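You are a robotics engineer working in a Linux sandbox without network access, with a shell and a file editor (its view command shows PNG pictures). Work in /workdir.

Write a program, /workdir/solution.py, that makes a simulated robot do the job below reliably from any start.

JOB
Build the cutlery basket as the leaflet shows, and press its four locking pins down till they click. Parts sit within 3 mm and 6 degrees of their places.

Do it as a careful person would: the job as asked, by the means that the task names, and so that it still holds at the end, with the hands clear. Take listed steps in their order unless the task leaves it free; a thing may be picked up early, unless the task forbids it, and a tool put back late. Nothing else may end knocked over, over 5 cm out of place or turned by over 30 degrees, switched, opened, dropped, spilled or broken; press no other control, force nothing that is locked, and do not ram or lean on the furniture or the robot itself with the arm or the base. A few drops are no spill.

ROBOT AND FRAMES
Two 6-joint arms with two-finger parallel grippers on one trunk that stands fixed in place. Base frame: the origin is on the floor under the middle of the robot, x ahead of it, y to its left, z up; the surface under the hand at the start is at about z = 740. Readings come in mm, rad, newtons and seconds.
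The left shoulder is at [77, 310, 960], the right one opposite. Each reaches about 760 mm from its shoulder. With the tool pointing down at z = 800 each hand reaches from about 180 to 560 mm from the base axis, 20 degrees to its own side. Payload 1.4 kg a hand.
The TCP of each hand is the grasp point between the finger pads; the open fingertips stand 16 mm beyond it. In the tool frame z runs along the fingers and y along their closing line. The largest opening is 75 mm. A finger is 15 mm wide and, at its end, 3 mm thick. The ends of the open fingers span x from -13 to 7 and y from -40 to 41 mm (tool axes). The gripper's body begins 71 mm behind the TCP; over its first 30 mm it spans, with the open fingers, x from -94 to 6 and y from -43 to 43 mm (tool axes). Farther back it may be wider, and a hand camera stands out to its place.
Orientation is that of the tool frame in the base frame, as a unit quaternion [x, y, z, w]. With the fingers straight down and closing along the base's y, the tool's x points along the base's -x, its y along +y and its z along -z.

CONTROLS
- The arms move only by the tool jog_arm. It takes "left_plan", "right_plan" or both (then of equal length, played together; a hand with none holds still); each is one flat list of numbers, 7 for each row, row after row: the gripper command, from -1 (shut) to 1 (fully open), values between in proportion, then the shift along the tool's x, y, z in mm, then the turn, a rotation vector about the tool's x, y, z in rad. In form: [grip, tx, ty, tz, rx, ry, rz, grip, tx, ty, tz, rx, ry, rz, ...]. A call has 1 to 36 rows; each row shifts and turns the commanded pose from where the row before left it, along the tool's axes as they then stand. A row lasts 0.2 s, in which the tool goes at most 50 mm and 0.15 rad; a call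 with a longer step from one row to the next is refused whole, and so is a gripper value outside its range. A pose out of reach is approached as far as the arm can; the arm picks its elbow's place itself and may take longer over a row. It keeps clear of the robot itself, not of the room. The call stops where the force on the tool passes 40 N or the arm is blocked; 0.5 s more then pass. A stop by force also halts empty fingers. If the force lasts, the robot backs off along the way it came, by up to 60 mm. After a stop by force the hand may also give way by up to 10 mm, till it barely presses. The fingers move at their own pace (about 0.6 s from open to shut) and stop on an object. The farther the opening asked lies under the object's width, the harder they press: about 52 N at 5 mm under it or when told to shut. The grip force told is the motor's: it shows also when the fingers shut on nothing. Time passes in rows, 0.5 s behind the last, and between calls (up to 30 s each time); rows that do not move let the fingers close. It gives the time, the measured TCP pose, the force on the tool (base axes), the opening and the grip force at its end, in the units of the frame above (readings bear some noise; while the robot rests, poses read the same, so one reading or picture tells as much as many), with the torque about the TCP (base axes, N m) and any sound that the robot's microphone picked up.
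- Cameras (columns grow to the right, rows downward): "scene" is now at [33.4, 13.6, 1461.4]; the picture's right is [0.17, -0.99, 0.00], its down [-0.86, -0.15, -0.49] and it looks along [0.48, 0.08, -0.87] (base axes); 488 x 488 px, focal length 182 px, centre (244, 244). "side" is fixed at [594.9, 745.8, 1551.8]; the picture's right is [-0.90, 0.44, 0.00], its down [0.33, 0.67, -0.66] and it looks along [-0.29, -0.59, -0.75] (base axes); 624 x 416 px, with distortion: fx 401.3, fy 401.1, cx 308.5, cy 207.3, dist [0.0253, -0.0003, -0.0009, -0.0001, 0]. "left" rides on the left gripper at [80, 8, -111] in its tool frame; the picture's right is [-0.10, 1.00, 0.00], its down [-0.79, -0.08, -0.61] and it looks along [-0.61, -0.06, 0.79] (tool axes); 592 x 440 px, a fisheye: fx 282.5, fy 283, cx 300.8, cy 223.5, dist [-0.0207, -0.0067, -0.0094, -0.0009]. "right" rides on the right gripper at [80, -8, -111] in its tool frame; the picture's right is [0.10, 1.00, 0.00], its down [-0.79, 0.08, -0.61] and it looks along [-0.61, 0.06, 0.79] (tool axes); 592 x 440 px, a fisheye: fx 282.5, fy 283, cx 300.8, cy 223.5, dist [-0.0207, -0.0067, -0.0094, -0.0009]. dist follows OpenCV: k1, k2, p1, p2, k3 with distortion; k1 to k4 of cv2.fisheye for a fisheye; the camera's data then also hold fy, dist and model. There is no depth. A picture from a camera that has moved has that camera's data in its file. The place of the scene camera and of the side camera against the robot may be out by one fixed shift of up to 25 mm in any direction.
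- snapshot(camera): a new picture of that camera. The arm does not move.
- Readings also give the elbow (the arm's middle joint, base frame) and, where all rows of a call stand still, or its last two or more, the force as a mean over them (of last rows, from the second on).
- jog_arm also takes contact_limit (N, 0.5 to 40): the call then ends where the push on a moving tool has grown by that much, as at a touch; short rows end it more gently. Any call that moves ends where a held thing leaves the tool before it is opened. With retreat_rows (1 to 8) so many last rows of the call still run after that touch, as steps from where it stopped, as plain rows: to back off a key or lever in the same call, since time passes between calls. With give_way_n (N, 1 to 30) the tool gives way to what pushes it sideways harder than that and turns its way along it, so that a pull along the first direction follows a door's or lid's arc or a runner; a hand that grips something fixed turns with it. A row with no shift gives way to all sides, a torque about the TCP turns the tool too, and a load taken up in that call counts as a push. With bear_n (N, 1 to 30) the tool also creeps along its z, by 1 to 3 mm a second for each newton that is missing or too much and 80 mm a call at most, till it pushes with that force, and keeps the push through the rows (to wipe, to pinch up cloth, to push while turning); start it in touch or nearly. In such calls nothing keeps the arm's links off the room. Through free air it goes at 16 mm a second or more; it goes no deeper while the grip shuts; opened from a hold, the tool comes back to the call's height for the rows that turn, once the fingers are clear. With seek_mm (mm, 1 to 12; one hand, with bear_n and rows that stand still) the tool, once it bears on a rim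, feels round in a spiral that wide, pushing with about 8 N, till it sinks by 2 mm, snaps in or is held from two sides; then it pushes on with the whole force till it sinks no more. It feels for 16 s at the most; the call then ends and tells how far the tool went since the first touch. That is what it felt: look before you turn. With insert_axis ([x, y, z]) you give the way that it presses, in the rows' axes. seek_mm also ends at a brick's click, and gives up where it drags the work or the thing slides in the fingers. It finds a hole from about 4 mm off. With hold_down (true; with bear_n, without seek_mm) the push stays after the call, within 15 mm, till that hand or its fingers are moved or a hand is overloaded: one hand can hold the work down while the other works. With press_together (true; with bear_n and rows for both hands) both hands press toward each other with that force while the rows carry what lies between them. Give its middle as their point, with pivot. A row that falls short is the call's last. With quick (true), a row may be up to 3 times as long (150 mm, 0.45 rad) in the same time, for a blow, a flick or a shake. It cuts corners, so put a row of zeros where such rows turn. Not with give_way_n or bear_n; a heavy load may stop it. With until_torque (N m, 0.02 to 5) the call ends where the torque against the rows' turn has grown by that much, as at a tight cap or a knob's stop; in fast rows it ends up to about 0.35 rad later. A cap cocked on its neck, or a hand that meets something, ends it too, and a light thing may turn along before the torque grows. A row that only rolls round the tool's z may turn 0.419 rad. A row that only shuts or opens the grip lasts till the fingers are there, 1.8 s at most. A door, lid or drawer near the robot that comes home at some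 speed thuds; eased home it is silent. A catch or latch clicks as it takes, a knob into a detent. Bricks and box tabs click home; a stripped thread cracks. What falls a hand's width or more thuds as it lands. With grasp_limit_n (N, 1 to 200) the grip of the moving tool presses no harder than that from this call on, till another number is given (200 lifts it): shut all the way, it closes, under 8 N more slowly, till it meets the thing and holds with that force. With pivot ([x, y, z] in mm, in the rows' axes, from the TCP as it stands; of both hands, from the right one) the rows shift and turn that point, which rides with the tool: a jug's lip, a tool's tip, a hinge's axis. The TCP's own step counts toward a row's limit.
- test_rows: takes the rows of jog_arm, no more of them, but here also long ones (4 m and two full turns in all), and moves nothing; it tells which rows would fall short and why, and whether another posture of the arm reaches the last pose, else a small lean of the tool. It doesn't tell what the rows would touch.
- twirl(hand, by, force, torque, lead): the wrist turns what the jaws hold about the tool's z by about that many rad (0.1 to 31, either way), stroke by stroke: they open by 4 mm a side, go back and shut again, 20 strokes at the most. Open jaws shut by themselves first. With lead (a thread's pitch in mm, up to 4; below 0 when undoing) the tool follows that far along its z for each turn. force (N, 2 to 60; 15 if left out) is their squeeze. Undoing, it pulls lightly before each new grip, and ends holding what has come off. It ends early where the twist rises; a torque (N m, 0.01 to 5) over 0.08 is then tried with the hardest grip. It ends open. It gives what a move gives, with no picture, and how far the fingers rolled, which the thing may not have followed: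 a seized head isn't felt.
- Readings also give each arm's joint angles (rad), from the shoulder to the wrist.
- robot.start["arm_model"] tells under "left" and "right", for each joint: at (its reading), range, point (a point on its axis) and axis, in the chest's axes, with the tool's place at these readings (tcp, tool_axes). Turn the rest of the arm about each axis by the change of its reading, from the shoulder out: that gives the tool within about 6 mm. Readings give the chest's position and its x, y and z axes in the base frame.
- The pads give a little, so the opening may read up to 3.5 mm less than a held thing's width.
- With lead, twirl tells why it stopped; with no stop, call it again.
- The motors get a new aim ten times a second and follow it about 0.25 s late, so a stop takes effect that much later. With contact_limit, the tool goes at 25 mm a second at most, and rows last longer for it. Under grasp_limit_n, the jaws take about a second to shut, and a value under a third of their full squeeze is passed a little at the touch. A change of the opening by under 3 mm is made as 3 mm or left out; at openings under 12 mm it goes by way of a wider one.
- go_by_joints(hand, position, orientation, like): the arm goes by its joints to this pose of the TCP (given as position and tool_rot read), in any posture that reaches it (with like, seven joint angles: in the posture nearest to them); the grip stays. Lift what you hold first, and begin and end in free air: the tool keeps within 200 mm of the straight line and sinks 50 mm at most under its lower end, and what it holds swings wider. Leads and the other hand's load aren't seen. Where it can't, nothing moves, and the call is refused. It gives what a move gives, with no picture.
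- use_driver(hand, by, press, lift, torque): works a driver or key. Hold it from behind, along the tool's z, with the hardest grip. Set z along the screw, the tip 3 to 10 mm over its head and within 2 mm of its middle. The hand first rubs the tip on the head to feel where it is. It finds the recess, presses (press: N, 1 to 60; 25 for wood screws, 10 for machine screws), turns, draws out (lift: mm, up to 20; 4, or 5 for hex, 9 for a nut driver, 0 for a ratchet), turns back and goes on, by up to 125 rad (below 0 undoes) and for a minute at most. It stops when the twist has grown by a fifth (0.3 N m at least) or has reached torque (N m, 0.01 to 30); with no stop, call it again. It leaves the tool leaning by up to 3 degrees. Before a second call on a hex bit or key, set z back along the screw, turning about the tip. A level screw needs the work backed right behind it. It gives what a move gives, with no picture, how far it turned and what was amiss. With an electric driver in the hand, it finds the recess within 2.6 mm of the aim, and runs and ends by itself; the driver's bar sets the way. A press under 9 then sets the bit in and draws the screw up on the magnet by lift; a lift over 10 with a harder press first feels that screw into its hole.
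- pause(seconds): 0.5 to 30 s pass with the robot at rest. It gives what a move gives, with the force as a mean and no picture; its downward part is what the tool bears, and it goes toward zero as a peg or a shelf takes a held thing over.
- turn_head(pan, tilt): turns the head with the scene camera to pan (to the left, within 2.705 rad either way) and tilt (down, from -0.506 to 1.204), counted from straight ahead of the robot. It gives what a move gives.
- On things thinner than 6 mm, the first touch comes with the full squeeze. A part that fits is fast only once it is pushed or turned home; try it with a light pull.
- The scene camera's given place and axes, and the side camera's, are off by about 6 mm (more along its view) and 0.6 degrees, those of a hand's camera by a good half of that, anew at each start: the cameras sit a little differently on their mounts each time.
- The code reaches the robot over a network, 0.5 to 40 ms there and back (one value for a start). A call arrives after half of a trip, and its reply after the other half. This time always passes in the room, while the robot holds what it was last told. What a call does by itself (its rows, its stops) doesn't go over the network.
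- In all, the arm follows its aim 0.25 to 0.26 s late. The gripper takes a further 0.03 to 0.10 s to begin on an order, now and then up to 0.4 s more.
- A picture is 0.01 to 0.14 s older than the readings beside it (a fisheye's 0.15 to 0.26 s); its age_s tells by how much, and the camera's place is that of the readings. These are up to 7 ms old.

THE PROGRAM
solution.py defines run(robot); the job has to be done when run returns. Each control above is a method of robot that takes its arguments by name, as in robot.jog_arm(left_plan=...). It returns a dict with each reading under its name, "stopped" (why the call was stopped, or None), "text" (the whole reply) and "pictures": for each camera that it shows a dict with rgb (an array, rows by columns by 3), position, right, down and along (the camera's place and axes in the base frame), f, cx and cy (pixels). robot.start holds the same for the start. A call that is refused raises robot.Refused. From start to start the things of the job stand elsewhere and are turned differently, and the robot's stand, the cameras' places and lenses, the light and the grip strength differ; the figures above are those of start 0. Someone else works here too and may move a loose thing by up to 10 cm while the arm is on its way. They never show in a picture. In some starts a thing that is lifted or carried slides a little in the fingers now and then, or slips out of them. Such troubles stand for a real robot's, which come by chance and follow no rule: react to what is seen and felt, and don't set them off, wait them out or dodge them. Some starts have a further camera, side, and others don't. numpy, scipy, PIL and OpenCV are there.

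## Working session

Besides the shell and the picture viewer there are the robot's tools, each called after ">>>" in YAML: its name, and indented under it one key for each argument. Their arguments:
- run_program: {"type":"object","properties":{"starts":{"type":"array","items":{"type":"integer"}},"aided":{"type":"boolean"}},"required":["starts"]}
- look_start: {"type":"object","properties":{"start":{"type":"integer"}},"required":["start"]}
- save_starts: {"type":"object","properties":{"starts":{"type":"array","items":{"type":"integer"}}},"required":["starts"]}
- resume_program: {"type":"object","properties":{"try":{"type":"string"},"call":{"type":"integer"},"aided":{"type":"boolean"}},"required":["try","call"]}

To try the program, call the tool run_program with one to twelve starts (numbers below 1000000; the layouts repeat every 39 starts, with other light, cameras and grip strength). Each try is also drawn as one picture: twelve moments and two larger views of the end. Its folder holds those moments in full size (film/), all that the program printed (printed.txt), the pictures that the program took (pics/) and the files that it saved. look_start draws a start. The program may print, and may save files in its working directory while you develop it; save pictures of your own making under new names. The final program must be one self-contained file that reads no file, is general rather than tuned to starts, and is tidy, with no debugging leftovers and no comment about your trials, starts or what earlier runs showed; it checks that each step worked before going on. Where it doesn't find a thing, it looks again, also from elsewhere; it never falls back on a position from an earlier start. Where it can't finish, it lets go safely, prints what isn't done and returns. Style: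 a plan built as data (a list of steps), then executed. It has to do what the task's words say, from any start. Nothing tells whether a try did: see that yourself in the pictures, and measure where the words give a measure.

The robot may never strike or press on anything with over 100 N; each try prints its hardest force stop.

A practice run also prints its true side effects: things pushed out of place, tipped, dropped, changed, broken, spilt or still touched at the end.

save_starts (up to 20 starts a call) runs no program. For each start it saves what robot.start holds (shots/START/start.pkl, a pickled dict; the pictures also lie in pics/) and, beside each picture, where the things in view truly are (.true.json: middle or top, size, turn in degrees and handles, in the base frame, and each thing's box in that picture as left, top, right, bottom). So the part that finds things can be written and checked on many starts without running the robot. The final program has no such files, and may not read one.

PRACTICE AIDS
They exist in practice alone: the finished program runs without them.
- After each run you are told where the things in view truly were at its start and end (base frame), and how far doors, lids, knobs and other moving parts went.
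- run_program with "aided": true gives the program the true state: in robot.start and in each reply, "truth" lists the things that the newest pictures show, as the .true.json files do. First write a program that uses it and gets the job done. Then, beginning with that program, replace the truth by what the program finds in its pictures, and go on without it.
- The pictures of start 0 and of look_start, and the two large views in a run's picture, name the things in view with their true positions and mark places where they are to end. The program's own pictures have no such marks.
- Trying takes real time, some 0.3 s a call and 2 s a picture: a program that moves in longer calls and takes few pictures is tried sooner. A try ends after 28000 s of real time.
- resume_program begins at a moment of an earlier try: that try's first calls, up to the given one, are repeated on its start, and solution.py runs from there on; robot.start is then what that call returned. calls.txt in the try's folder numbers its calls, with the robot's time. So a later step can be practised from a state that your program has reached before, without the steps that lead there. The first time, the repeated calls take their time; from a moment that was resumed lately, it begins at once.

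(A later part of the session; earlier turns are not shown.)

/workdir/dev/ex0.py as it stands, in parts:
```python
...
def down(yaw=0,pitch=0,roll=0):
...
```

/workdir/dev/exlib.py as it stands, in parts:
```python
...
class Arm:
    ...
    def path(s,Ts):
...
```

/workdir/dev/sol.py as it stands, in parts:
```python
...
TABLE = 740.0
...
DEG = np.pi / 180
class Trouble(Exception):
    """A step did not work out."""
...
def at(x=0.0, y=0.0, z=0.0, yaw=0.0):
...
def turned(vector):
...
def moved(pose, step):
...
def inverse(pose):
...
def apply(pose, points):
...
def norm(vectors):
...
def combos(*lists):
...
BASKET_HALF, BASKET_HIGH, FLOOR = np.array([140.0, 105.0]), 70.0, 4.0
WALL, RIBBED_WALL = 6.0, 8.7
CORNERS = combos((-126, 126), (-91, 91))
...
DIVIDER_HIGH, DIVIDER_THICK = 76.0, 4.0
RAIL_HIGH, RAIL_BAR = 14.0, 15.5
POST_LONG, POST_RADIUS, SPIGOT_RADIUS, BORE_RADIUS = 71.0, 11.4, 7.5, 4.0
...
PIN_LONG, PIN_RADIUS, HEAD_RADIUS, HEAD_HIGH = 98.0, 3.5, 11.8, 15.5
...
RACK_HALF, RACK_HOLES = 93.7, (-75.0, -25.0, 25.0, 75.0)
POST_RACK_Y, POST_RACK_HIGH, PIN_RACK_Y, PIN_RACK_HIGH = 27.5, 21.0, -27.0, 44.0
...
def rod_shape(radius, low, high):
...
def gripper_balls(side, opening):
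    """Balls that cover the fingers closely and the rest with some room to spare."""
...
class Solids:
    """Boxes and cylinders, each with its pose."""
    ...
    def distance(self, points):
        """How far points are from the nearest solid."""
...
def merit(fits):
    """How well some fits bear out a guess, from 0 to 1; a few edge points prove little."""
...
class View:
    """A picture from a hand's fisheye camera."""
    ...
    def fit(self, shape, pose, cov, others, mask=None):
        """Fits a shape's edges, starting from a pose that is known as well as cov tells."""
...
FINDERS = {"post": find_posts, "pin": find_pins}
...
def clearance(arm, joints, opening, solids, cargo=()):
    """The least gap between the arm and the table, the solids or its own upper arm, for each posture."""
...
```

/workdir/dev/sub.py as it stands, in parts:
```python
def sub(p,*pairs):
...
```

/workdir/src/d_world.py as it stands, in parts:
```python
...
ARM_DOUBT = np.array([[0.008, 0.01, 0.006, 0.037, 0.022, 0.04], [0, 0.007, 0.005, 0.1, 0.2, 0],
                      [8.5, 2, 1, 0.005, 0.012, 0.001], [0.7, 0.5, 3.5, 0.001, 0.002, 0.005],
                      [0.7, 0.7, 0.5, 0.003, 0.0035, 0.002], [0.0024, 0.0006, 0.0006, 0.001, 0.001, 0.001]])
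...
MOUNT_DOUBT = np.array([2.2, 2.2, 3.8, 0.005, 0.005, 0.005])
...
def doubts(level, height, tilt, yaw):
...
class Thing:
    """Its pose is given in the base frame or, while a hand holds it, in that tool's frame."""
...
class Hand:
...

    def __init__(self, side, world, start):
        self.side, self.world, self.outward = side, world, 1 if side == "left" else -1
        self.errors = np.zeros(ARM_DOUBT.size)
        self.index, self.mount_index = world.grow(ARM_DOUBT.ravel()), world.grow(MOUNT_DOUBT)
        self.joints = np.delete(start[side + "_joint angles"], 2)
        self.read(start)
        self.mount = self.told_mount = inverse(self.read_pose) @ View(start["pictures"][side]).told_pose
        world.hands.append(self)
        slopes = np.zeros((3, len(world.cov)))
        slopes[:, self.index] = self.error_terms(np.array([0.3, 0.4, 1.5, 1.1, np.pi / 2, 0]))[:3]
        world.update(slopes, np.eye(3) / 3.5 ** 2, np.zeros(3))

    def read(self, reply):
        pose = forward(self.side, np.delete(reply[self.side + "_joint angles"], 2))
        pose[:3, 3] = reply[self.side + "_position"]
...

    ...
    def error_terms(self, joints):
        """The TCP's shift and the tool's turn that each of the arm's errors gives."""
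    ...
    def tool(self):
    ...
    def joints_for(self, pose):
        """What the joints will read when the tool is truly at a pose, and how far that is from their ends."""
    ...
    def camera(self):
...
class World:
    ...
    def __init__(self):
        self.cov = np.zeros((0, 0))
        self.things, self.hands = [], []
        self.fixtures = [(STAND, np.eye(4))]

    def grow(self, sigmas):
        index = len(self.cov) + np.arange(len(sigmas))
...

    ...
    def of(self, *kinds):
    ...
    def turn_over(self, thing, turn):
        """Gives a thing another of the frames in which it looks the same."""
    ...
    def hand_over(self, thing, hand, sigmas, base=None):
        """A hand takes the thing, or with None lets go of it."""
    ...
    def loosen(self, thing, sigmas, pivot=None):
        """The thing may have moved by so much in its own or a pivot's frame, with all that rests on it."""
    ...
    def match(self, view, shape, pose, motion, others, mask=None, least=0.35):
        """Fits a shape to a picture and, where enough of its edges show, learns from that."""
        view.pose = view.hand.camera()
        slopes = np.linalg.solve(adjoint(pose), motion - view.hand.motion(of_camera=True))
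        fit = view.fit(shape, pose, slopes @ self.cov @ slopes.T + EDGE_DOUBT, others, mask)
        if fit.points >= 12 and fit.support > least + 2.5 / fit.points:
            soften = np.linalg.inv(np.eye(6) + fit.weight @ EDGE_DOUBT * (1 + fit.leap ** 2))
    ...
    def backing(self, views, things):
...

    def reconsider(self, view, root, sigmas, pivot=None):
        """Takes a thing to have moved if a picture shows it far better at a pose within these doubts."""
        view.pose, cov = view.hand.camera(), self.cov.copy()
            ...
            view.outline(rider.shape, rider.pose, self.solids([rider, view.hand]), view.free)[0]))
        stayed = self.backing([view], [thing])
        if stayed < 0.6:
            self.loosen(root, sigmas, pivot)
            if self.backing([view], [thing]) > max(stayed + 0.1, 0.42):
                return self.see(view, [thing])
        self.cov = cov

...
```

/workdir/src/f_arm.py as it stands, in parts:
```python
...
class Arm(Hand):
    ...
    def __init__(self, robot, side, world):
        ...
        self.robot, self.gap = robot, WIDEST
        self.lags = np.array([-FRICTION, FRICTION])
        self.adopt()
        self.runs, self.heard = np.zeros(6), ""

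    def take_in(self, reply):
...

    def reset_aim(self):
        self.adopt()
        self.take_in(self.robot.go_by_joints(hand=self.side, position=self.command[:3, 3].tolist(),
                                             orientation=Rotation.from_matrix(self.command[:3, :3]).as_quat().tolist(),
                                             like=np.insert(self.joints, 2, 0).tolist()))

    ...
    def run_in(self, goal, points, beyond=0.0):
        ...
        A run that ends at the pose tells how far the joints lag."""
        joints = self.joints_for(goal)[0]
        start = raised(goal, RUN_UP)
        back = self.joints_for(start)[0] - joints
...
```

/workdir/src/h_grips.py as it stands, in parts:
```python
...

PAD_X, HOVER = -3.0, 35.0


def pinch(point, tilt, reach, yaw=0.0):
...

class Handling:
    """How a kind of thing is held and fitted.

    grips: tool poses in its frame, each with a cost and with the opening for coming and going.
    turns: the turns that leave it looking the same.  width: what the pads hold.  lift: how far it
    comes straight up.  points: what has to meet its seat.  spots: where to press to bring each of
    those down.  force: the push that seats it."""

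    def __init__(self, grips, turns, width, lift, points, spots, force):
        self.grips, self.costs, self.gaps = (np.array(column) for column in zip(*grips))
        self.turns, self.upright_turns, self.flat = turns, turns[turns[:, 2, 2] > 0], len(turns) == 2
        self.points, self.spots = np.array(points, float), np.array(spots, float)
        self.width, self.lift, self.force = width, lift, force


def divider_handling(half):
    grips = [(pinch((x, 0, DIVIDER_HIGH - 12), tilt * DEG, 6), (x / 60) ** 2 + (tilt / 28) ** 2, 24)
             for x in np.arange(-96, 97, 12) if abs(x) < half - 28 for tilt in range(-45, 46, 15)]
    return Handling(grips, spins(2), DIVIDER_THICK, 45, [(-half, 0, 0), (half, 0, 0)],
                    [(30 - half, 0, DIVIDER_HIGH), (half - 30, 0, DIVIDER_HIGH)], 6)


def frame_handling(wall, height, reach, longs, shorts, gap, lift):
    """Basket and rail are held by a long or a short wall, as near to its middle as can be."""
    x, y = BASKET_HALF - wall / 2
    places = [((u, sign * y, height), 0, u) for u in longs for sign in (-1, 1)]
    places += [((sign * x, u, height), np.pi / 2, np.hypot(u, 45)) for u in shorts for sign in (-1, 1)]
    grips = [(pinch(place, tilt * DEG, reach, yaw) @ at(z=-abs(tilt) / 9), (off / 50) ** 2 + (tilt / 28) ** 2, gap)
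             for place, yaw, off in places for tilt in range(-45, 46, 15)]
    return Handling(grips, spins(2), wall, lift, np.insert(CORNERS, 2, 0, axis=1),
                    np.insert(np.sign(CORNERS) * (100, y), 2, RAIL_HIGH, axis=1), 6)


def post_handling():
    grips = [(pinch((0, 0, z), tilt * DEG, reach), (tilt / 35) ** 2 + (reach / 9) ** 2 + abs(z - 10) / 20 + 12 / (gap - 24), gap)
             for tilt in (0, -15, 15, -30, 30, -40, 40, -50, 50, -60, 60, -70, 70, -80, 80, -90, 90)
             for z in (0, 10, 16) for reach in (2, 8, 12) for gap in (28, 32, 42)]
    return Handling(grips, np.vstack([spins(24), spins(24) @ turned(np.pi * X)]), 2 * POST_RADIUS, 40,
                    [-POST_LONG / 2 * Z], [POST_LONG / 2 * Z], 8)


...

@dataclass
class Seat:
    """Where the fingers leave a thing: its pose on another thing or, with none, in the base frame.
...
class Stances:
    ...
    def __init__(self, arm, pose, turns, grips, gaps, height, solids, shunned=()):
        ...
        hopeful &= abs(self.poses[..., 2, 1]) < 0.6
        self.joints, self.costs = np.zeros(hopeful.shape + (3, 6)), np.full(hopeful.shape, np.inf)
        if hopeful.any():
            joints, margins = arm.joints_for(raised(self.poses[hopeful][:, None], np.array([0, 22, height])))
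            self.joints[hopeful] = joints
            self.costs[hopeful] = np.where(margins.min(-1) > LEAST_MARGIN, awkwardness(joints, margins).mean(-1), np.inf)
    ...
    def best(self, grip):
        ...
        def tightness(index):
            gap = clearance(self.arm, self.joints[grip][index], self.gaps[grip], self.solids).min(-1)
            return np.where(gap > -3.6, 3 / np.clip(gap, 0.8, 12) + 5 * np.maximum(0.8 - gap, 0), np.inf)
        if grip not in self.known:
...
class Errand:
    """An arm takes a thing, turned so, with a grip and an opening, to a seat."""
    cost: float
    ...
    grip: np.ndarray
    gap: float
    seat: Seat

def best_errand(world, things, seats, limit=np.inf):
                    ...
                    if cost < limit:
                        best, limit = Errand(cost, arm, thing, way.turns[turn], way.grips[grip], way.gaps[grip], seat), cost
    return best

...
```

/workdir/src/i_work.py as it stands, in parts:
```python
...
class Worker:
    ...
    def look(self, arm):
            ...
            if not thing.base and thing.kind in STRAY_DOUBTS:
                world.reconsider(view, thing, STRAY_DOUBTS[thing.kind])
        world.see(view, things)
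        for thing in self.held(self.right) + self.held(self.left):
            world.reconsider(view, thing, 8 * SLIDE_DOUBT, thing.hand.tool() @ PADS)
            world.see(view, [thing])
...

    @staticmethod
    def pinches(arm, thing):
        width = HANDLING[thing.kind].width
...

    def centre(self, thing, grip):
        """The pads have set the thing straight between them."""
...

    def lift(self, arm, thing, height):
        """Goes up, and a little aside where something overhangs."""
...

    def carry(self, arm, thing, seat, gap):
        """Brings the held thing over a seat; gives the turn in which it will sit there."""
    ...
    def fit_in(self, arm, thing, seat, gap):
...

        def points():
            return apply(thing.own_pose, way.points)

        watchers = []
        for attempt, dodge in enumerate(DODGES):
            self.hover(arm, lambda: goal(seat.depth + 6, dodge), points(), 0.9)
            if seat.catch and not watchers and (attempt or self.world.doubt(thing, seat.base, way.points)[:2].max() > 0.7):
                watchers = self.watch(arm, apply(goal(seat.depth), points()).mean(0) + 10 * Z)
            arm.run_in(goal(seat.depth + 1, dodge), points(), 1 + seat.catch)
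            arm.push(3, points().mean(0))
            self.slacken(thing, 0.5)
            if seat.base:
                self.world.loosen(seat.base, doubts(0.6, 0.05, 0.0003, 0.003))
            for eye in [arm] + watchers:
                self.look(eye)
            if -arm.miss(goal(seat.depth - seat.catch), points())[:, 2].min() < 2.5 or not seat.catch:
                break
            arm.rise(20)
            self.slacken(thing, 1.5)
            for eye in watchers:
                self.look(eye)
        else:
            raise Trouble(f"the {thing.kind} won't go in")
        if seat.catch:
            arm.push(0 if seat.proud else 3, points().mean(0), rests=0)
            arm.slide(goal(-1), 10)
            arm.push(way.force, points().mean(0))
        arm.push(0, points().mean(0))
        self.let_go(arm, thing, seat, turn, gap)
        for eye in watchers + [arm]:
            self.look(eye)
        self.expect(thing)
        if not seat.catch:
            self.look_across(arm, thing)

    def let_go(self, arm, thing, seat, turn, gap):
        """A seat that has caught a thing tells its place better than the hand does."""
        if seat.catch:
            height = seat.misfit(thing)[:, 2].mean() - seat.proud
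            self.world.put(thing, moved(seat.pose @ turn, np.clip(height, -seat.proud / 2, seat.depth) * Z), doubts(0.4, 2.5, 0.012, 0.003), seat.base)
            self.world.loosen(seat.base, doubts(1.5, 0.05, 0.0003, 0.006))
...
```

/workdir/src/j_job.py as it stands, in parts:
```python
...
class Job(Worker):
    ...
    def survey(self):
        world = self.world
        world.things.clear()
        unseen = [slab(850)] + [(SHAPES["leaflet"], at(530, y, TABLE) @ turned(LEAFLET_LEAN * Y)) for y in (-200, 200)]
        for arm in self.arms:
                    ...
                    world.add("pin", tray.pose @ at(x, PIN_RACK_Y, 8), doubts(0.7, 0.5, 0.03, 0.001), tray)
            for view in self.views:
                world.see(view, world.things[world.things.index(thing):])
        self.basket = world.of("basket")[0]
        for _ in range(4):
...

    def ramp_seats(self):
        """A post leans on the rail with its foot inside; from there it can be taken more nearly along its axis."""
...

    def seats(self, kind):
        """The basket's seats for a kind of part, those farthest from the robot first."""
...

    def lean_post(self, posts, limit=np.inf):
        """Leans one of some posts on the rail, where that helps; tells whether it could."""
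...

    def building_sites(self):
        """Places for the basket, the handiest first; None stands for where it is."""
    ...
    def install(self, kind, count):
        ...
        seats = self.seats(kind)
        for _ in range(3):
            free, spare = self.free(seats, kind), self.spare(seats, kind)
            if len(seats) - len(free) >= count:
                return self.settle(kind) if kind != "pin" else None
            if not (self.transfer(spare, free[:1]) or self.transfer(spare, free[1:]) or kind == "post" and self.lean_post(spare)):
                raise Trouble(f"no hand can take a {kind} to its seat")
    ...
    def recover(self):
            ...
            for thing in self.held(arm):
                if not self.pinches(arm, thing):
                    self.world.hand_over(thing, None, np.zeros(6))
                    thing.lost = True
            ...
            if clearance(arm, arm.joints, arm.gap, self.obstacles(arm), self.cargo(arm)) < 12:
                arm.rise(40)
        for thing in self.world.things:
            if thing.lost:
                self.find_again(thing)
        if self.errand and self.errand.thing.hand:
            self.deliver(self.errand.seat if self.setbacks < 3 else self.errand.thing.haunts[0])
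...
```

View /tmp/a.png

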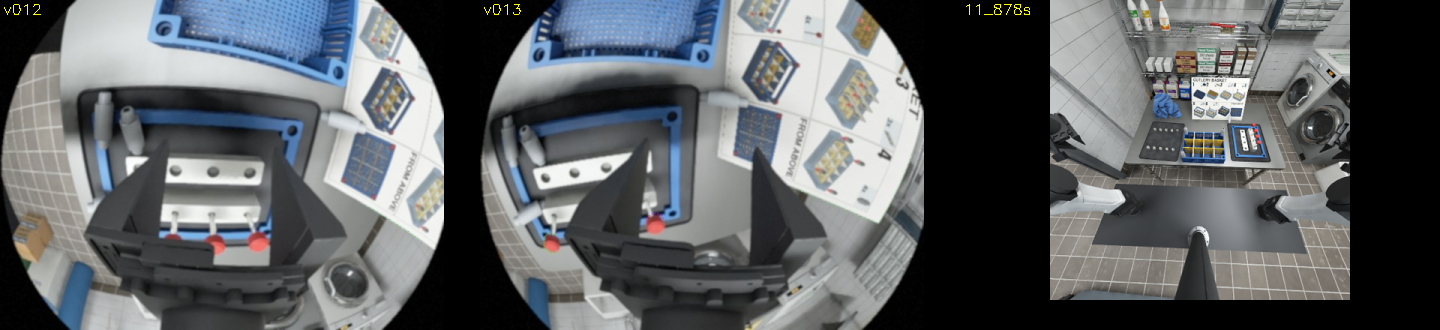

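```bash
cd /workdir; cat > /tmp/e.py <<'EOF'
import sys; sys.path.insert(0,'dev')
from sub import sub
def cut(path,a,b,new):
    s=open(path).read(); i=s.index(a); j=s.index(b,i); open(path,'w').write(s[:i]+new+s[j:])
# ---- filter
cut('src/d_world.py','    def __init__(self, side, world, start):','    def read(self','''    def __init__(self, side, world, start):
        self.side, self.world, self.outward = side, world, 1 if side == "left" else -1
        self.errors = np.zeros(ARM_DOUBT.size)
        self.index, self.mount_index = world.grow(ARM_DOUBT.ravel()), world.grow(MOUNT_DOUBT)
        self.joints = np.delete(start[side + "_joint angles"], 2)
        self.read(start)
        self.mount = self.told_mount = inverse(self.read_pose) @ View(start["pictures"][side]).told_pose
        world.hands.append(self)
        slopes = np.zeros((3, len(world.cov)))
        slopes[:, self.index] = self.error_terms(np.array([0.3, 0.4, 1.5, 1.1, np.pi / 2, 0]))[:3]
        world.update(slopes, np.eye(3) / 3.5 ** 2, np.zeros(3))
        world.prior = world.cov.copy()

''')
sub('src/d_world.py','''        self.cov = np.zeros((0, 0))
''','''        self.cov = self.prior = np.zeros((0, 0))
''','''    def grow(self, sigmas):''','''    def forget(self):
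        self.things, self.cov = [], self.prior.copy()
        for hand in self.hands:
            hand.errors, hand.mount = 0 * hand.errors, hand.told_mount

    def mistrust(self):
        """Allows that what was learnt of the arms is partly wrong."""
        self.cov[:len(self.prior), :len(self.prior)] += 0.04 * self.prior

    def grow(self, sigmas):''',
'fit.support > least + 2.5 / fit.points:','fit.support > least + 2.5 / fit.points + 0.025 * min(fit.leap, 5):',
'''    def reconsider(self, view, root, sigmas, pivot=None):
        """Takes a thing to have moved if a picture shows it far better at a pose within these doubts."""''',
'''    def reconsider(self, view, root, sigmas, bar, pivot=None):
        """Takes a thing to have moved if its support is under the bar, and far better at a pose within these doubts."""''',
'''        stayed = self.backing([view], [thing])
        if stayed < 0.6:
            self.loosen(root, sigmas, pivot)
            if self.backing([view], [thing]) > max(stayed + 0.1, 0.42):
                return self.see(view, [thing])
''','''        stayed = self.match_thing(view, thing, least=1)
        if stayed.support < bar:
            self.loosen(root, sigmas, pivot)
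            strayed = self.match_thing(view, thing, least=1)
            if strayed.support > stayed.support + 0.12 and merit([strayed]) > max(merit([stayed]) + 0.1, 0.42):
                return self.see(view, [thing])
''','''        view.pose = view.hand.camera()
        slopes =''','''        view.pose = view.hand.camera()
        slopes =''')
s=open('src/d_world.py').read().rstrip('\n')+'''

    def study(self, views, things):
        """Learns from several pictures, beginning with those that show the first of the things best."""
        views = list(views)
        while views:
            best = max(views, key=lambda view: self.backing([view], things[:1]))
            views.remove(best)
            self.see(best, things)


'''
open('src/d_world.py','w').write(s)
# ---- arm
sub('src/f_arm.py','''        self.lags = np.array([-FRICTION, FRICTION])
        self.adopt()
        self.runs, self.heard = np.zeros(6), ""
''','''        self.lags, self.runs, self.heard = np.array([-FRICTION, FRICTION]), np.zeros(6), ""
        self.adopt()
''','''    def reset_aim(self):
        self.adopt()
''','''    def reset_aim(self):
        """After a stop the robot's aim isn't known, and the lags that were learnt may be wrong."""
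        self.lags = np.array([-FRICTION, FRICTION])
        self.adopt()
''','''        joints = self.joints_for(goal)[0]
        start =''','''        joints, margin = self.joints_for(goal)
        if margin < 0:
            raise Trouble(f"the {self.side} arm can't reach its goal")
        start =''')
# ---- grips
cut('src/h_grips.py','class Handling:','@dataclass\nclass Seat','''class Handling:
    """How a kind of thing is held and fitted.

    grips: tool poses in its frame, each with a cost, the width that the pads hold, and the opening
    for coming and going.  turns: the turns that leave it looking the same.  lift: how far it comes
    straight up.  points: what has to meet its seat.  spots: where to press to bring each of those
    down.  force: the push that seats it."""

    def __init__(self, grips, turns, lift, points, spots, force):
        self.grips, self.costs, self.widths, self.gaps = (np.array(column) for column in zip(*grips))
        self.turns, self.upright_turns, self.flat = turns, turns[turns[:, 2, 2] > 0], len(turns) == 2
        self.points, self.spots = np.array(points, float), np.array(spots, float)
        self.lift, self.force = lift, force


def divider_handling(half):
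    grips = [(pinch((x, 0, DIVIDER_HIGH - 12), tilt * DEG, 6), (x / 60) ** 2 + (tilt / 28) ** 2, DIVIDER_THICK, 24)
             for x in np.arange(-96, 97, 12) if abs(x) < half - 28 for tilt in range(-45, 46, 15)]
    return Handling(grips, spins(2), 45, [(-half, 0, 0), (half, 0, 0)], [(30 - half, 0, DIVIDER_HIGH), (half - 30, 0, DIVIDER_HIGH)], 6)


def frame_handling(wall, height, reach, longs, shorts, gap, lift):
    """Basket and rail are held by a long or a short wall, as near to its middle as can be."""
    x, y = BASKET_HALF - wall / 2
    places = [((u, sign * y, height), 0, u) for u in longs for sign in (-1, 1)]
    places += [((sign * x, u, height), np.pi / 2, np.hypot(u, 45)) for u in shorts for sign in (-1, 1)]
    grips = [(pinch(place, tilt * DEG, reach, yaw) @ at(z=-abs(tilt) / 9), (off / 50) ** 2 + (tilt / 28) ** 2, wall, gap)
             for place, yaw, off in places for tilt in range(-45, 46, 15)]
    return Handling(grips, spins(2), lift, np.insert(CORNERS, 2, 0, axis=1), np.insert(np.sign(CORNERS) * (100, y), 2, RAIL_HIGH, axis=1), 6)


def post_handling():
    grips = [(pinch((0, 0, z), tilt * DEG, reach), (tilt / 35) ** 2 + (reach / 9) ** 2 + abs(z - 10) / 20 + 12 / (gap - 24), 2 * POST_RADIUS, gap)
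             for tilt in (0, -15, 15, -30, 30, -40, 40, -50, 50, -60, 60, -70, 70, -80, 80, -90, 90)
             for z in (0, 10, 16) for reach in (2, 8, 12) for gap in (28, 32, 42)]
    return Handling(grips, np.vstack([spins(24), spins(24) @ turned(np.pi * X)]), 40, [-POST_LONG / 2 * Z], [POST_LONG / 2 * Z], 8)


def pin_handling():
    """A pin is held by its head or, where that can't be reached, by its shaft."""
    grips = [(pinch((0, 0, PIN_LONG - 8), tilt * DEG, reach), (tilt / 35) ** 2 + (reach / 6) ** 2 + 12 / (gap - 24) - 1.7, 2 * HEAD_RADIUS, gap)
             for tilt in range(-90, 91, 10) for reach in (6, 11) for gap in (30, 40)]
    head, fingers = Solids([(rod_shape(HEAD_RADIUS, PIN_LONG - HEAD_HIGH, PIN_LONG), np.eye(4))]), gripper_balls("right", 2 * PIN_RADIUS)
    for z, tilt, reach in combos((12, 35, 60), np.arange(-165, 166, 15), (7, 13)):
        grip = pinch((0, 0, z), tilt * DEG, reach)
        if (head.distance(apply(grip, fingers[:, :3])) - fingers[:, 3]).min() > 4:
            grips.append((grip, 5 + (reach / 8) ** 2 + abs(z - 60) / 25 + abs(abs(tilt) - 90) / 60, 2 * PIN_RADIUS, 22))
    return Handling(grips, spins(24), 55, [0 * Z], [PIN_LONG * Z], 2)


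HANDLING = {
    "long divider": divider_handling(133),
    "short divider": divider_handling(98),
    "post": post_handling(),
    "rail": frame_handling(RAIL_BAR, 7, 11, range(-80, 81, 20), range(-40, 41, 20), 32, 120),
    "pin": pin_handling(),
    "basket": frame_handling(RIBBED_WALL, BASKET_HIGH - 16, 4, (-34, 34), (0,), 36, 40),
}


''')
sub('src/h_grips.py','''        self.joints, self.costs = np.zeros(hopeful.shape + (3, 6)), np.full(hopeful.shape, np.inf)
        if hopeful.any():
            joints, margins = arm.joints_for(raised(self.poses[hopeful][:, None], np.array([0, 22, height])))
''','''        self.joints, self.costs = np.zeros(hopeful.shape + (3, 6)), np.full(hopeful.shape, np.inf)
        if hopeful.any():
            joints, margins = arm.joints_for(raised(self.poses[hopeful][:, None], np.array([0, 22, height])))
''','''            gap = clearance(self.arm, self.joints[grip][index], self.gaps[grip], self.solids).min(-1)
''','''            gap = clearance(self.arm, STANCE_SHARES @ self.joints[grip][index], self.gaps[grip], self.solids).min(-1)
''','''PAD_X, HOVER = -3.0, 35.0
''','''PAD_X, HOVER = -3.0, 35.0
STANCE_SHARES = np.array([(3, 0, 0), (1.5, 1.5, 0), (0, 3, 0), (0, 2, 1), (0, 1, 2), (0, 0, 3)]) / 3
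''','''    """An arm takes a thing, turned so, with a grip and an opening, to a seat."""''','''    """An arm takes a thing, turned so, with a grip, to a seat."""''',
'''    gap: float
    seat: Seat''','''    width: float
    gap: float
    seat: Seat''','''                        best, limit = Errand(cost, arm, thing, way.turns[turn], way.grips[grip], way.gaps[grip], seat), cost
''','''                        best = Errand(cost, arm, thing, way.turns[turn], way.grips[grip], way.widths[grip], way.gaps[grip], seat)
                        limit = cost
''')
# ---- work
sub('src/i_work.py','world.reconsider(view, thing, STRAY_DOUBTS[thing.kind])','world.reconsider(view, thing, STRAY_DOUBTS[thing.kind], 0.62)',
'8 * SLIDE_DOUBT, thing.hand.tool() @ PADS)','8 * SLIDE_DOUBT, 0.42, thing.hand.tool() @ PADS)')
cut('src/i_work.py','    @staticmethod\n    def pinches','    def centre(','''    def pinches(self, arm):
        return arm.gap == 0 and max(self.errand.width - 4.5, 1.5) < arm.opening < self.errand.width + 3

    def hover(self, arm, goal, points, slack, watchers=()):
        """Comes to rest at a pose that depends on what is seen there, keeping higher till the arm gets it right."""
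        error = 6.0
        for _ in range(5):
            spare = np.clip(1.5 * (error - 1), 0, 8)
            arm.run_in(raised(goal(), spare), points)
            error = norm(arm.miss(raised(goal(), spare), points) * [1, 1, 0.4]).max()
            for eye in (arm, *watchers):
                self.look(eye)
            if error < slack and norm(arm.miss(raised(goal(), spare), points)).max() < 3 * slack:
                break

    def take(self, errand):
        arm, thing, way, tips = errand.arm, errand.thing, HANDLING[errand.thing.kind], FINGERTIP[None]

        def goal(height=22):
            return raised(thing.pose @ errand.grip, height)

        self.errand, arm.gap = errand, errand.gap
        self.world.turn_over(thing, errand.turn)
        self.park(self.other(arm))
        self.travel(arm, arm.joints_for(goal(HOVER + 15))[0])
        self.world.loosen(thing, doubts(0.5, 0.2, 0.003 if way.flat else 0.025, 0.003) * (1 if thing.base else 2))
        self.look(arm)
        self.expect(thing)
        thing.misses.append(goal(0))
        self.hover(arm, goal, tips, np.clip((errand.gap - errand.width) / 7, 0.9, 1.8))
        arm.run_in(goal(), tips, 22)
        if norm(arm.miss(goal(0), tips)).max() > 6.5:
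            raise Trouble(f"the fingers don't get round the {thing.kind}")
        arm.grip(0)
        if not self.pinches(arm):
            raise Trouble(f"the fingers have missed the {thing.kind}")
        thing.haunts = [seat_of(thing), errand.seat]
        thing.misses.pop()
        self.world.hand_over(thing, arm, np.zeros(6))
        self.centre(thing, errand.grip)
        self.lift(arm, way.lift, 15 if thing.haunts[0].base else 0)

''')
cut('src/i_work.py','    def lift(','    def carry(','''    def lift(self, arm, height, straight):
        """Goes up, at first straight, and then aside where something overhangs."""
        shifts = np.vstack([0 * X] + [reach * spins(8)[:, :3, 0] for reach in (8, 16, 32)])
        heights = np.append(np.linspace(5, 35, 7), np.linspace(36, height, 6))
        steps = np.outer(heights, Z) + np.clip((heights - straight) / 20, 0, 1)[:, None] * shifts[:, None]
        paths, margins = arm.joints_for(moved(arm.tool(), steps))
        gaps = clearance(arm, paths[:, heights > 2 * straight], arm.opening, self.obstacles(arm), self.cargo(arm))
        costs = (np.maximum(9 - gaps, 0) ** 2).mean(1) + 0.3 * norm(shifts) + 100 * (margins.min(1) < 0.02)
        arm.glide(paths[costs.argmin()], 20)

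''')
sub('src/i_work.py','if not self.pinches(arm, thing):\n            raise Trouble(f"the {thing.kind} has','if not self.pinches(arm):\n            raise Trouble(f"the {thing.kind} has')
cut('src/i_work.py','''        def points():
            return apply(thing.own_pose, way.points)''','    def let_go(','''        def points():
            return apply(thing.own_pose, way.points) if seat.catch else PADS[None, :3, 3]

        def watch():
            return self.watch(arm, apply(goal(seat.depth), points()).mean(0) + (30 if seat.proud else 10) * Z)

        def sinks(depth):
            arm.push(3, points().mean(0))
            self.slacken(thing, 0.5)
            if seat.base:
                self.world.loosen(seat.base, doubts(0.6, 0.05, 0.0003, 0.003))
            for eye in [arm] + watchers:
                self.look(eye)
            return -arm.miss(goal(seat.depth - depth), points())[:, 2].min() < 2.5

        def slides():
            arm.push(0, points().mean(0), rests=0)
            arm.slide(goal(seat.depth - 20), 10)
            return sinks(16)

        watchers = watch() if seat.proud else []
        for attempt, dodge in enumerate(DODGES):
            self.hover(arm, lambda: goal(seat.depth + 6, dodge), points(), 0.9, watchers if seat.proud else ())
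            if seat.catch and not watchers and (attempt or self.world.doubt(thing, seat.base, way.points)[:2].max() > 0.7):
                watchers = watch()
            arm.run_in(goal(seat.depth + 1, dodge), points(), 1 + seat.catch)
            if sinks(seat.catch) and (not seat.proud or slides()) or not seat.catch:
                break
            arm.rise(seat.depth + 20 + arm.miss(goal(0), points())[:, 2].max())
            self.slacken(thing, 1.5)
            for eye in watchers:
                self.look(eye)
        else:
            raise Trouble(f"the {thing.kind} won't go in")
        if seat.catch:
            arm.push(0 if seat.proud else 3, points().mean(0), rests=0)
            arm.slide(goal(-1), 10)
            arm.push(way.force, points().mean(0))
        arm.push(0, points().mean(0))
        self.let_go(arm, thing, seat, turn, gap)
        for eye in watchers + [arm]:
            self.look(eye)
        self.expect(thing)
        if not seat.catch:
            self.look_across(arm, thing)

''')
# ---- job
sub('src/j_job.py','        world.things.clear()\n','        world.forget()\n',
'''            for view in self.views:
                world.see(view, world.things[world.things.index(thing):])
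''','''            world.study(self.views, world.things[world.things.index(thing):])
        if min(world.backing([view], world.things) for view in self.views) < 0.4 - 0.08 * self.setbacks:
            raise Trouble("the pictures of the table don't agree")
''')
cut('src/j_job.py','    def ramp_seats(','    def seats(','''    def stages(self, kind):
        """Places to put a post or pin down for a better grip: leaning on the rail or the pin rack, or lying in the open."""
        tray, solids = self.rail_tray, self.world.solids(self.arms)
        if kind == "post":
            leaning = [at(x, 80, 25.5) @ turned(-64 * DEG * X) for x in RACK_HOLES]
            leaning += [at(-112, y, 25.5) @ turned(-64 * DEG * Y) for y in (-62, 62)]
            lying, headings = at(z=POST_RADIUS) @ turned(90 * DEG * Y), spins(8)[:4]
        else:
            feet = [at(x, -108, 7, 90 * DEG) for x in (-50, 0, 50)] + [at(-159, PIN_RACK_Y, 7), at(159, PIN_RACK_Y, 7, np.pi)]
            leaning = [foot @ turned(55.5 * DEG * Y) for foot in feet]
            lying, headings = at(-60, 0, PIN_RADIUS) @ turned(84.7 * DEG * Y), spins(8)
        stages = [Seat(tray, pose) for pose in leaning if all(
            norm(thing.place - (tray.pose @ pose)[:3, 3]) > 32 for thing in self.world.of(kind))]
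        spots = tray.place * [1, 1, 0] + combos(np.arange(-110, 140, 12), np.arange(190, 520, 12), [TABLE])
        room = np.minimum(solids.distance(spots + 12 * Z), 90) - abs(spots[:, 1]) / 20
        return stages + [Seat(None, at(*spots[room.argmax()]) @ heading @ lying) for heading in headings if room.max() > 35]

''')
cut('src/j_job.py','    def lean_post(','    def building_sites(','''    def fill(self, things, seats, limits):
        """Takes one of the things to a seat, or puts it down where it can be gripped better; tells whether it could."""
        kind, stages = things[0].kind, []
        for limit in limits:
            if self.transfer(things, seats[:1], limit) or self.transfer(things, seats[1:], limit):
                return True
            if kind in FINDERS and not stages:
                stages = self.stages(kind)
                for stage in stages:
                    onward = best_errand(self.world, [Thing(kind, stage.pose, None, None)], seats[:2], 18)
                    stage.toll = onward.cost / 2 if onward else np.inf
            if self.transfer(things, [stage for stage in stages if stage.toll < limit], 0.9 * limit):
                return True
        return False

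    def gather_posts(self, count, limits):
        """Stands loose posts in the rack till it holds so many, or none of them can be taken at these costs."""
        rack = self.rack_seats()
        for _ in range(6):
            loose = self.spare(rack, "post")
            if len(loose) <= 4 - count or not self.fill(loose, self.free(rack, "post"), limits):
                return

''')
sub('src/j_job.py','''        for _ in range(3):
            free, spare =''','''        for _ in range(5):
            free, spare =''','''            if not (self.transfer(spare, free[:1]) or self.transfer(spare, free[1:]) or kind == "post" and self.lean_post(spare)):''',
'''            if not self.fill(spare, free, COST_LIMITS):''','if not self.pinches(arm, thing):','if not self.pinches(arm):',
'''                arm.rise(40)
        for thing in self.world.things:''','''                arm.rise(40)
            arm.reset_aim()
        if self.setbacks > 1:
            self.world.mistrust()
        for thing in self.world.things:''')
EOF
python3 /tmp/e.py; dev/build.sh dev/log.py; cd dev; export OPENBLAS_NUM_THREADS=1; R=$(ls -d ../runs/016_* ../runs/018_*); (python3 t22.py $(echo "$R" | head -12) > /tmp/o1 2>&1 & python3 t22.py $(echo "$R" | tail -12) > /tmp/o2 2>&1; wait); cat /tmp/o1 /tmp/o2 | cut -c1-170
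```

```text
016_start0 ra[1 0 0] pi[1 1 0] lo[-2  0  1] sh[-1  0  0] [-0. -0.  0.] [0.85, 0.86, 0.82, 0.78, 0.79, 0.91, 0.75] 9s
016_start1 ra[ 1 -1  0] pi[1 0 0] lo[-2  0  2] sh[-2  0  1] [0. 2. 0.] [0.83, 0.81, 0.71, 0.73, 0.77, 0.89, 0.8] 8s
016_start14 ra[ 3 -1  0] pi[4 0 0] lo[-2 -1  2] sh[-2 -2  2] [-0.  3. -0.] [0.73, 0.76, 0.79, 0.73, 0.81, 0.86, 0.78] 8s
016_start2 ra[1 1 0] pi[1 0 0] lo[-2 -1  2] sh[-2 -1  2] [-1.  1.  0.] [0.85, 0.8, 0.79, 0.74, 0.78, 0.9, 0.77] 8s
016_start22 ra[0 0 0] pi[0 0 0] lo[1 0 2] sh[2 0 1] [-0. -2.  0.] [0.79, 0.82, 0.79, 0.78, 0.81, 0.86, 0.78] 10s
016_start26 ra[2 1 0] pi[2 2 0] lo[0 0 1] sh[0 1 1] [-1.  1.  0.] [0.71, 0.76, 0.72, 0.54, 0.71, 0.81, 0.71] 10s
016_start30 ra[2 0 0] pi[2 2 0] lo[-1  1  0] sh[-1  1  1] [ 0.  8. -0.] [0.85, 0.87, 0.8, 0.66, 0.69, 0.81, 0.61] 10s
016_start34 ra[1 0 0] pi[1 0 0] lo[-1  1  2] sh[-1  1  1] [ 2. -1.  0.] [0.7, 0.77, 0.77, 0.61, 0.75, 0.89, 0.78] 10s
016_start38 ra[ 1 -1  0] pi[ 2 -2  0] lo[ 0 -1  1] sh[1 0 1] [ 0. -0.  0.] [0.72, 0.74, 0.77, 0.67, 0.85, 0.9, 0.84] 10s
016_start4 ra[1 1 0] pi[1 2 0] lo[0 1 0] sh[0 1 0] [0. 1. 0.] [0.85, 0.85, 0.82, 0.8, 0.79, 0.81, 0.74] 9s
016_start5 ra[1 0 0] pi[1 0 0] lo[-1 -1  2] sh[-2 -2  2] [2. 2. 0.] [0.86, 0.84, 0.71, 0.79, 0.82, 0.9, 0.74] 9s
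016_start9 ra[ 1 -2  0] pi[2 1 0] lo[-1  0  1] sh[0 0 1] [ 3. -2. -0.] [0.7, 0.73, 0.63, 0.59, 0.78, 0.91, 0.78] 10s
018_start1 ra[ 0 -1  0] pi[1 0 0] lo[-2  0  2] sh[-2  0  1] [-0.  2.  0.] [0.83, 0.8, 0.71, 0.74, 0.77, 0.88, 0.8] 9s
018_start14 ra[3 0 0] pi[3 0 0] lo[-2 -1  2] sh[-2 -2  2] [-1.  3. -0.] [0.73, 0.76, 0.79, 0.73, 0.81, 0.87, 0.78] 9s
018_start2 ra[1 0 0] pi[0 0 0] lo[-1 -1  2] sh[-2  0  1] [-1.  1.  0.] [0.86, 0.81, 0.8, 0.74, 0.79, 0.89, 0.77] 8s
018_start20 ra[1 0 0] pi[1 0 0] lo[0 1 1] sh[0 1 1] [-1.  0.  0.] [0.74, 0.81, 0.75, 0.73, 0.87, 0.9, 0.84] 8s
018_start22 ra[0 0 0] pi[0 0 0] lo[1 0 2] sh[2 0 1] [-1. -2.  0.] [0.8, 0.82, 0.78, 0.79, 0.8, 0.86, 0.78] 10s
018_start26 ra[2 1 0] pi[2 3 0] lo[-1  1  1] sh[0 1 1] [-1.  1.  0.] [0.71, 0.75, 0.73, 0.54, 0.7, 0.81, 0.71] 10s
018_start30 ra[2 0 0] pi[2 1 0] lo[-1  0  1] sh[-2  1  0] [ 0.  8. -0.] [0.86, 0.87, 0.81, 0.67, 0.69, 0.82, 0.62] 10s
018_start34 ra[1 0 0] pi[1 0 0] lo[-1  2  2] sh[0 1 1] [ 2. -1.  0.] [0.7, 0.77, 0.77, 0.62, 0.76, 0.88, 0.78] 10s
018_start37 ra[0 0 0] pi[1 0 0] lo[0 0 1] sh[0 1 1] [ 2. -2.  0.] [0.71, 0.78, 0.72, 0.62, 0.81, 0.91, 0.85] 10s
018_start4 ra[0 1 0] pi[1 2 0] lo[0 1 1] sh[0 1 0] [1. 1. 0.] [0.85, 0.85, 0.82, 0.8, 0.79, 0.81, 0.74] 10s
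018_start5 ra[1 0 0] pi[0 0 0] lo[-1 -1  2] sh[-2 -1  2] [2. 2. 0.] [0.86, 0.84, 0.72, 0.78, 0.82, 0.89, 0.74] 10s
018_start9 ra[ 1 -2  0] pi[ 2 -1  0] lo[0 0 1] sh[0 0 1] [ 2. -1. -0.] [0.71, 0.72, 0.64, 0.59, 0.78, 0.91, 0.78] 10s
```

```bash
cd /workdir && wc -l src/*.py dev/*.py *.py | tail -50 && cat t18.py && cat dev/fake.py && cat dev/log.py
```

```text
    39 dev/ex1.py
    27 dev/ex2.py
    24 dev/ex3.py
    46 dev/ex4.py
    29 dev/ex5.py
    11 dev/ex6.py
    13 dev/ex7.py
    34 dev/exlib.py
    49 dev/fake.py
    21 dev/fing0.py
    60 dev/fing1.py
    71 dev/geo0.py
    29 dev/geo1.py
    22 dev/geo2.py
    42 dev/kin.py
   100 dev/log.py
    14 dev/mont.py
    23 dev/rp.py
  2377 dev/sol.py
    17 dev/st.py
    14 dev/st2.py
     6 dev/sub.py
    28 dev/t1.py
    20 dev/t10.py
    26 dev/t11.py
    20 dev/t12.py
    13 dev/t13.py
    18 dev/t14.py
    20 dev/t15.py
    13 dev/t16.py
    24 dev/t17.py
    15 dev/t18.py
    18 dev/t19.py
    20 dev/t2.py
    24 dev/t20.py
    24 dev/t21.py
    15 dev/t22.py
     7 dev/t23.py
    15 dev/t3.py
    32 dev/t4.py
    11 dev/t5.py
    13 dev/t6.py
    22 dev/t7.py
    11 dev/t8.py
    13 dev/t9.py
    18 dev/t_kin.py
  2477 solution.py
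     9 tr.py
    13 tr2.py
  8550 totalcat: t18.py: No such file or directory
```

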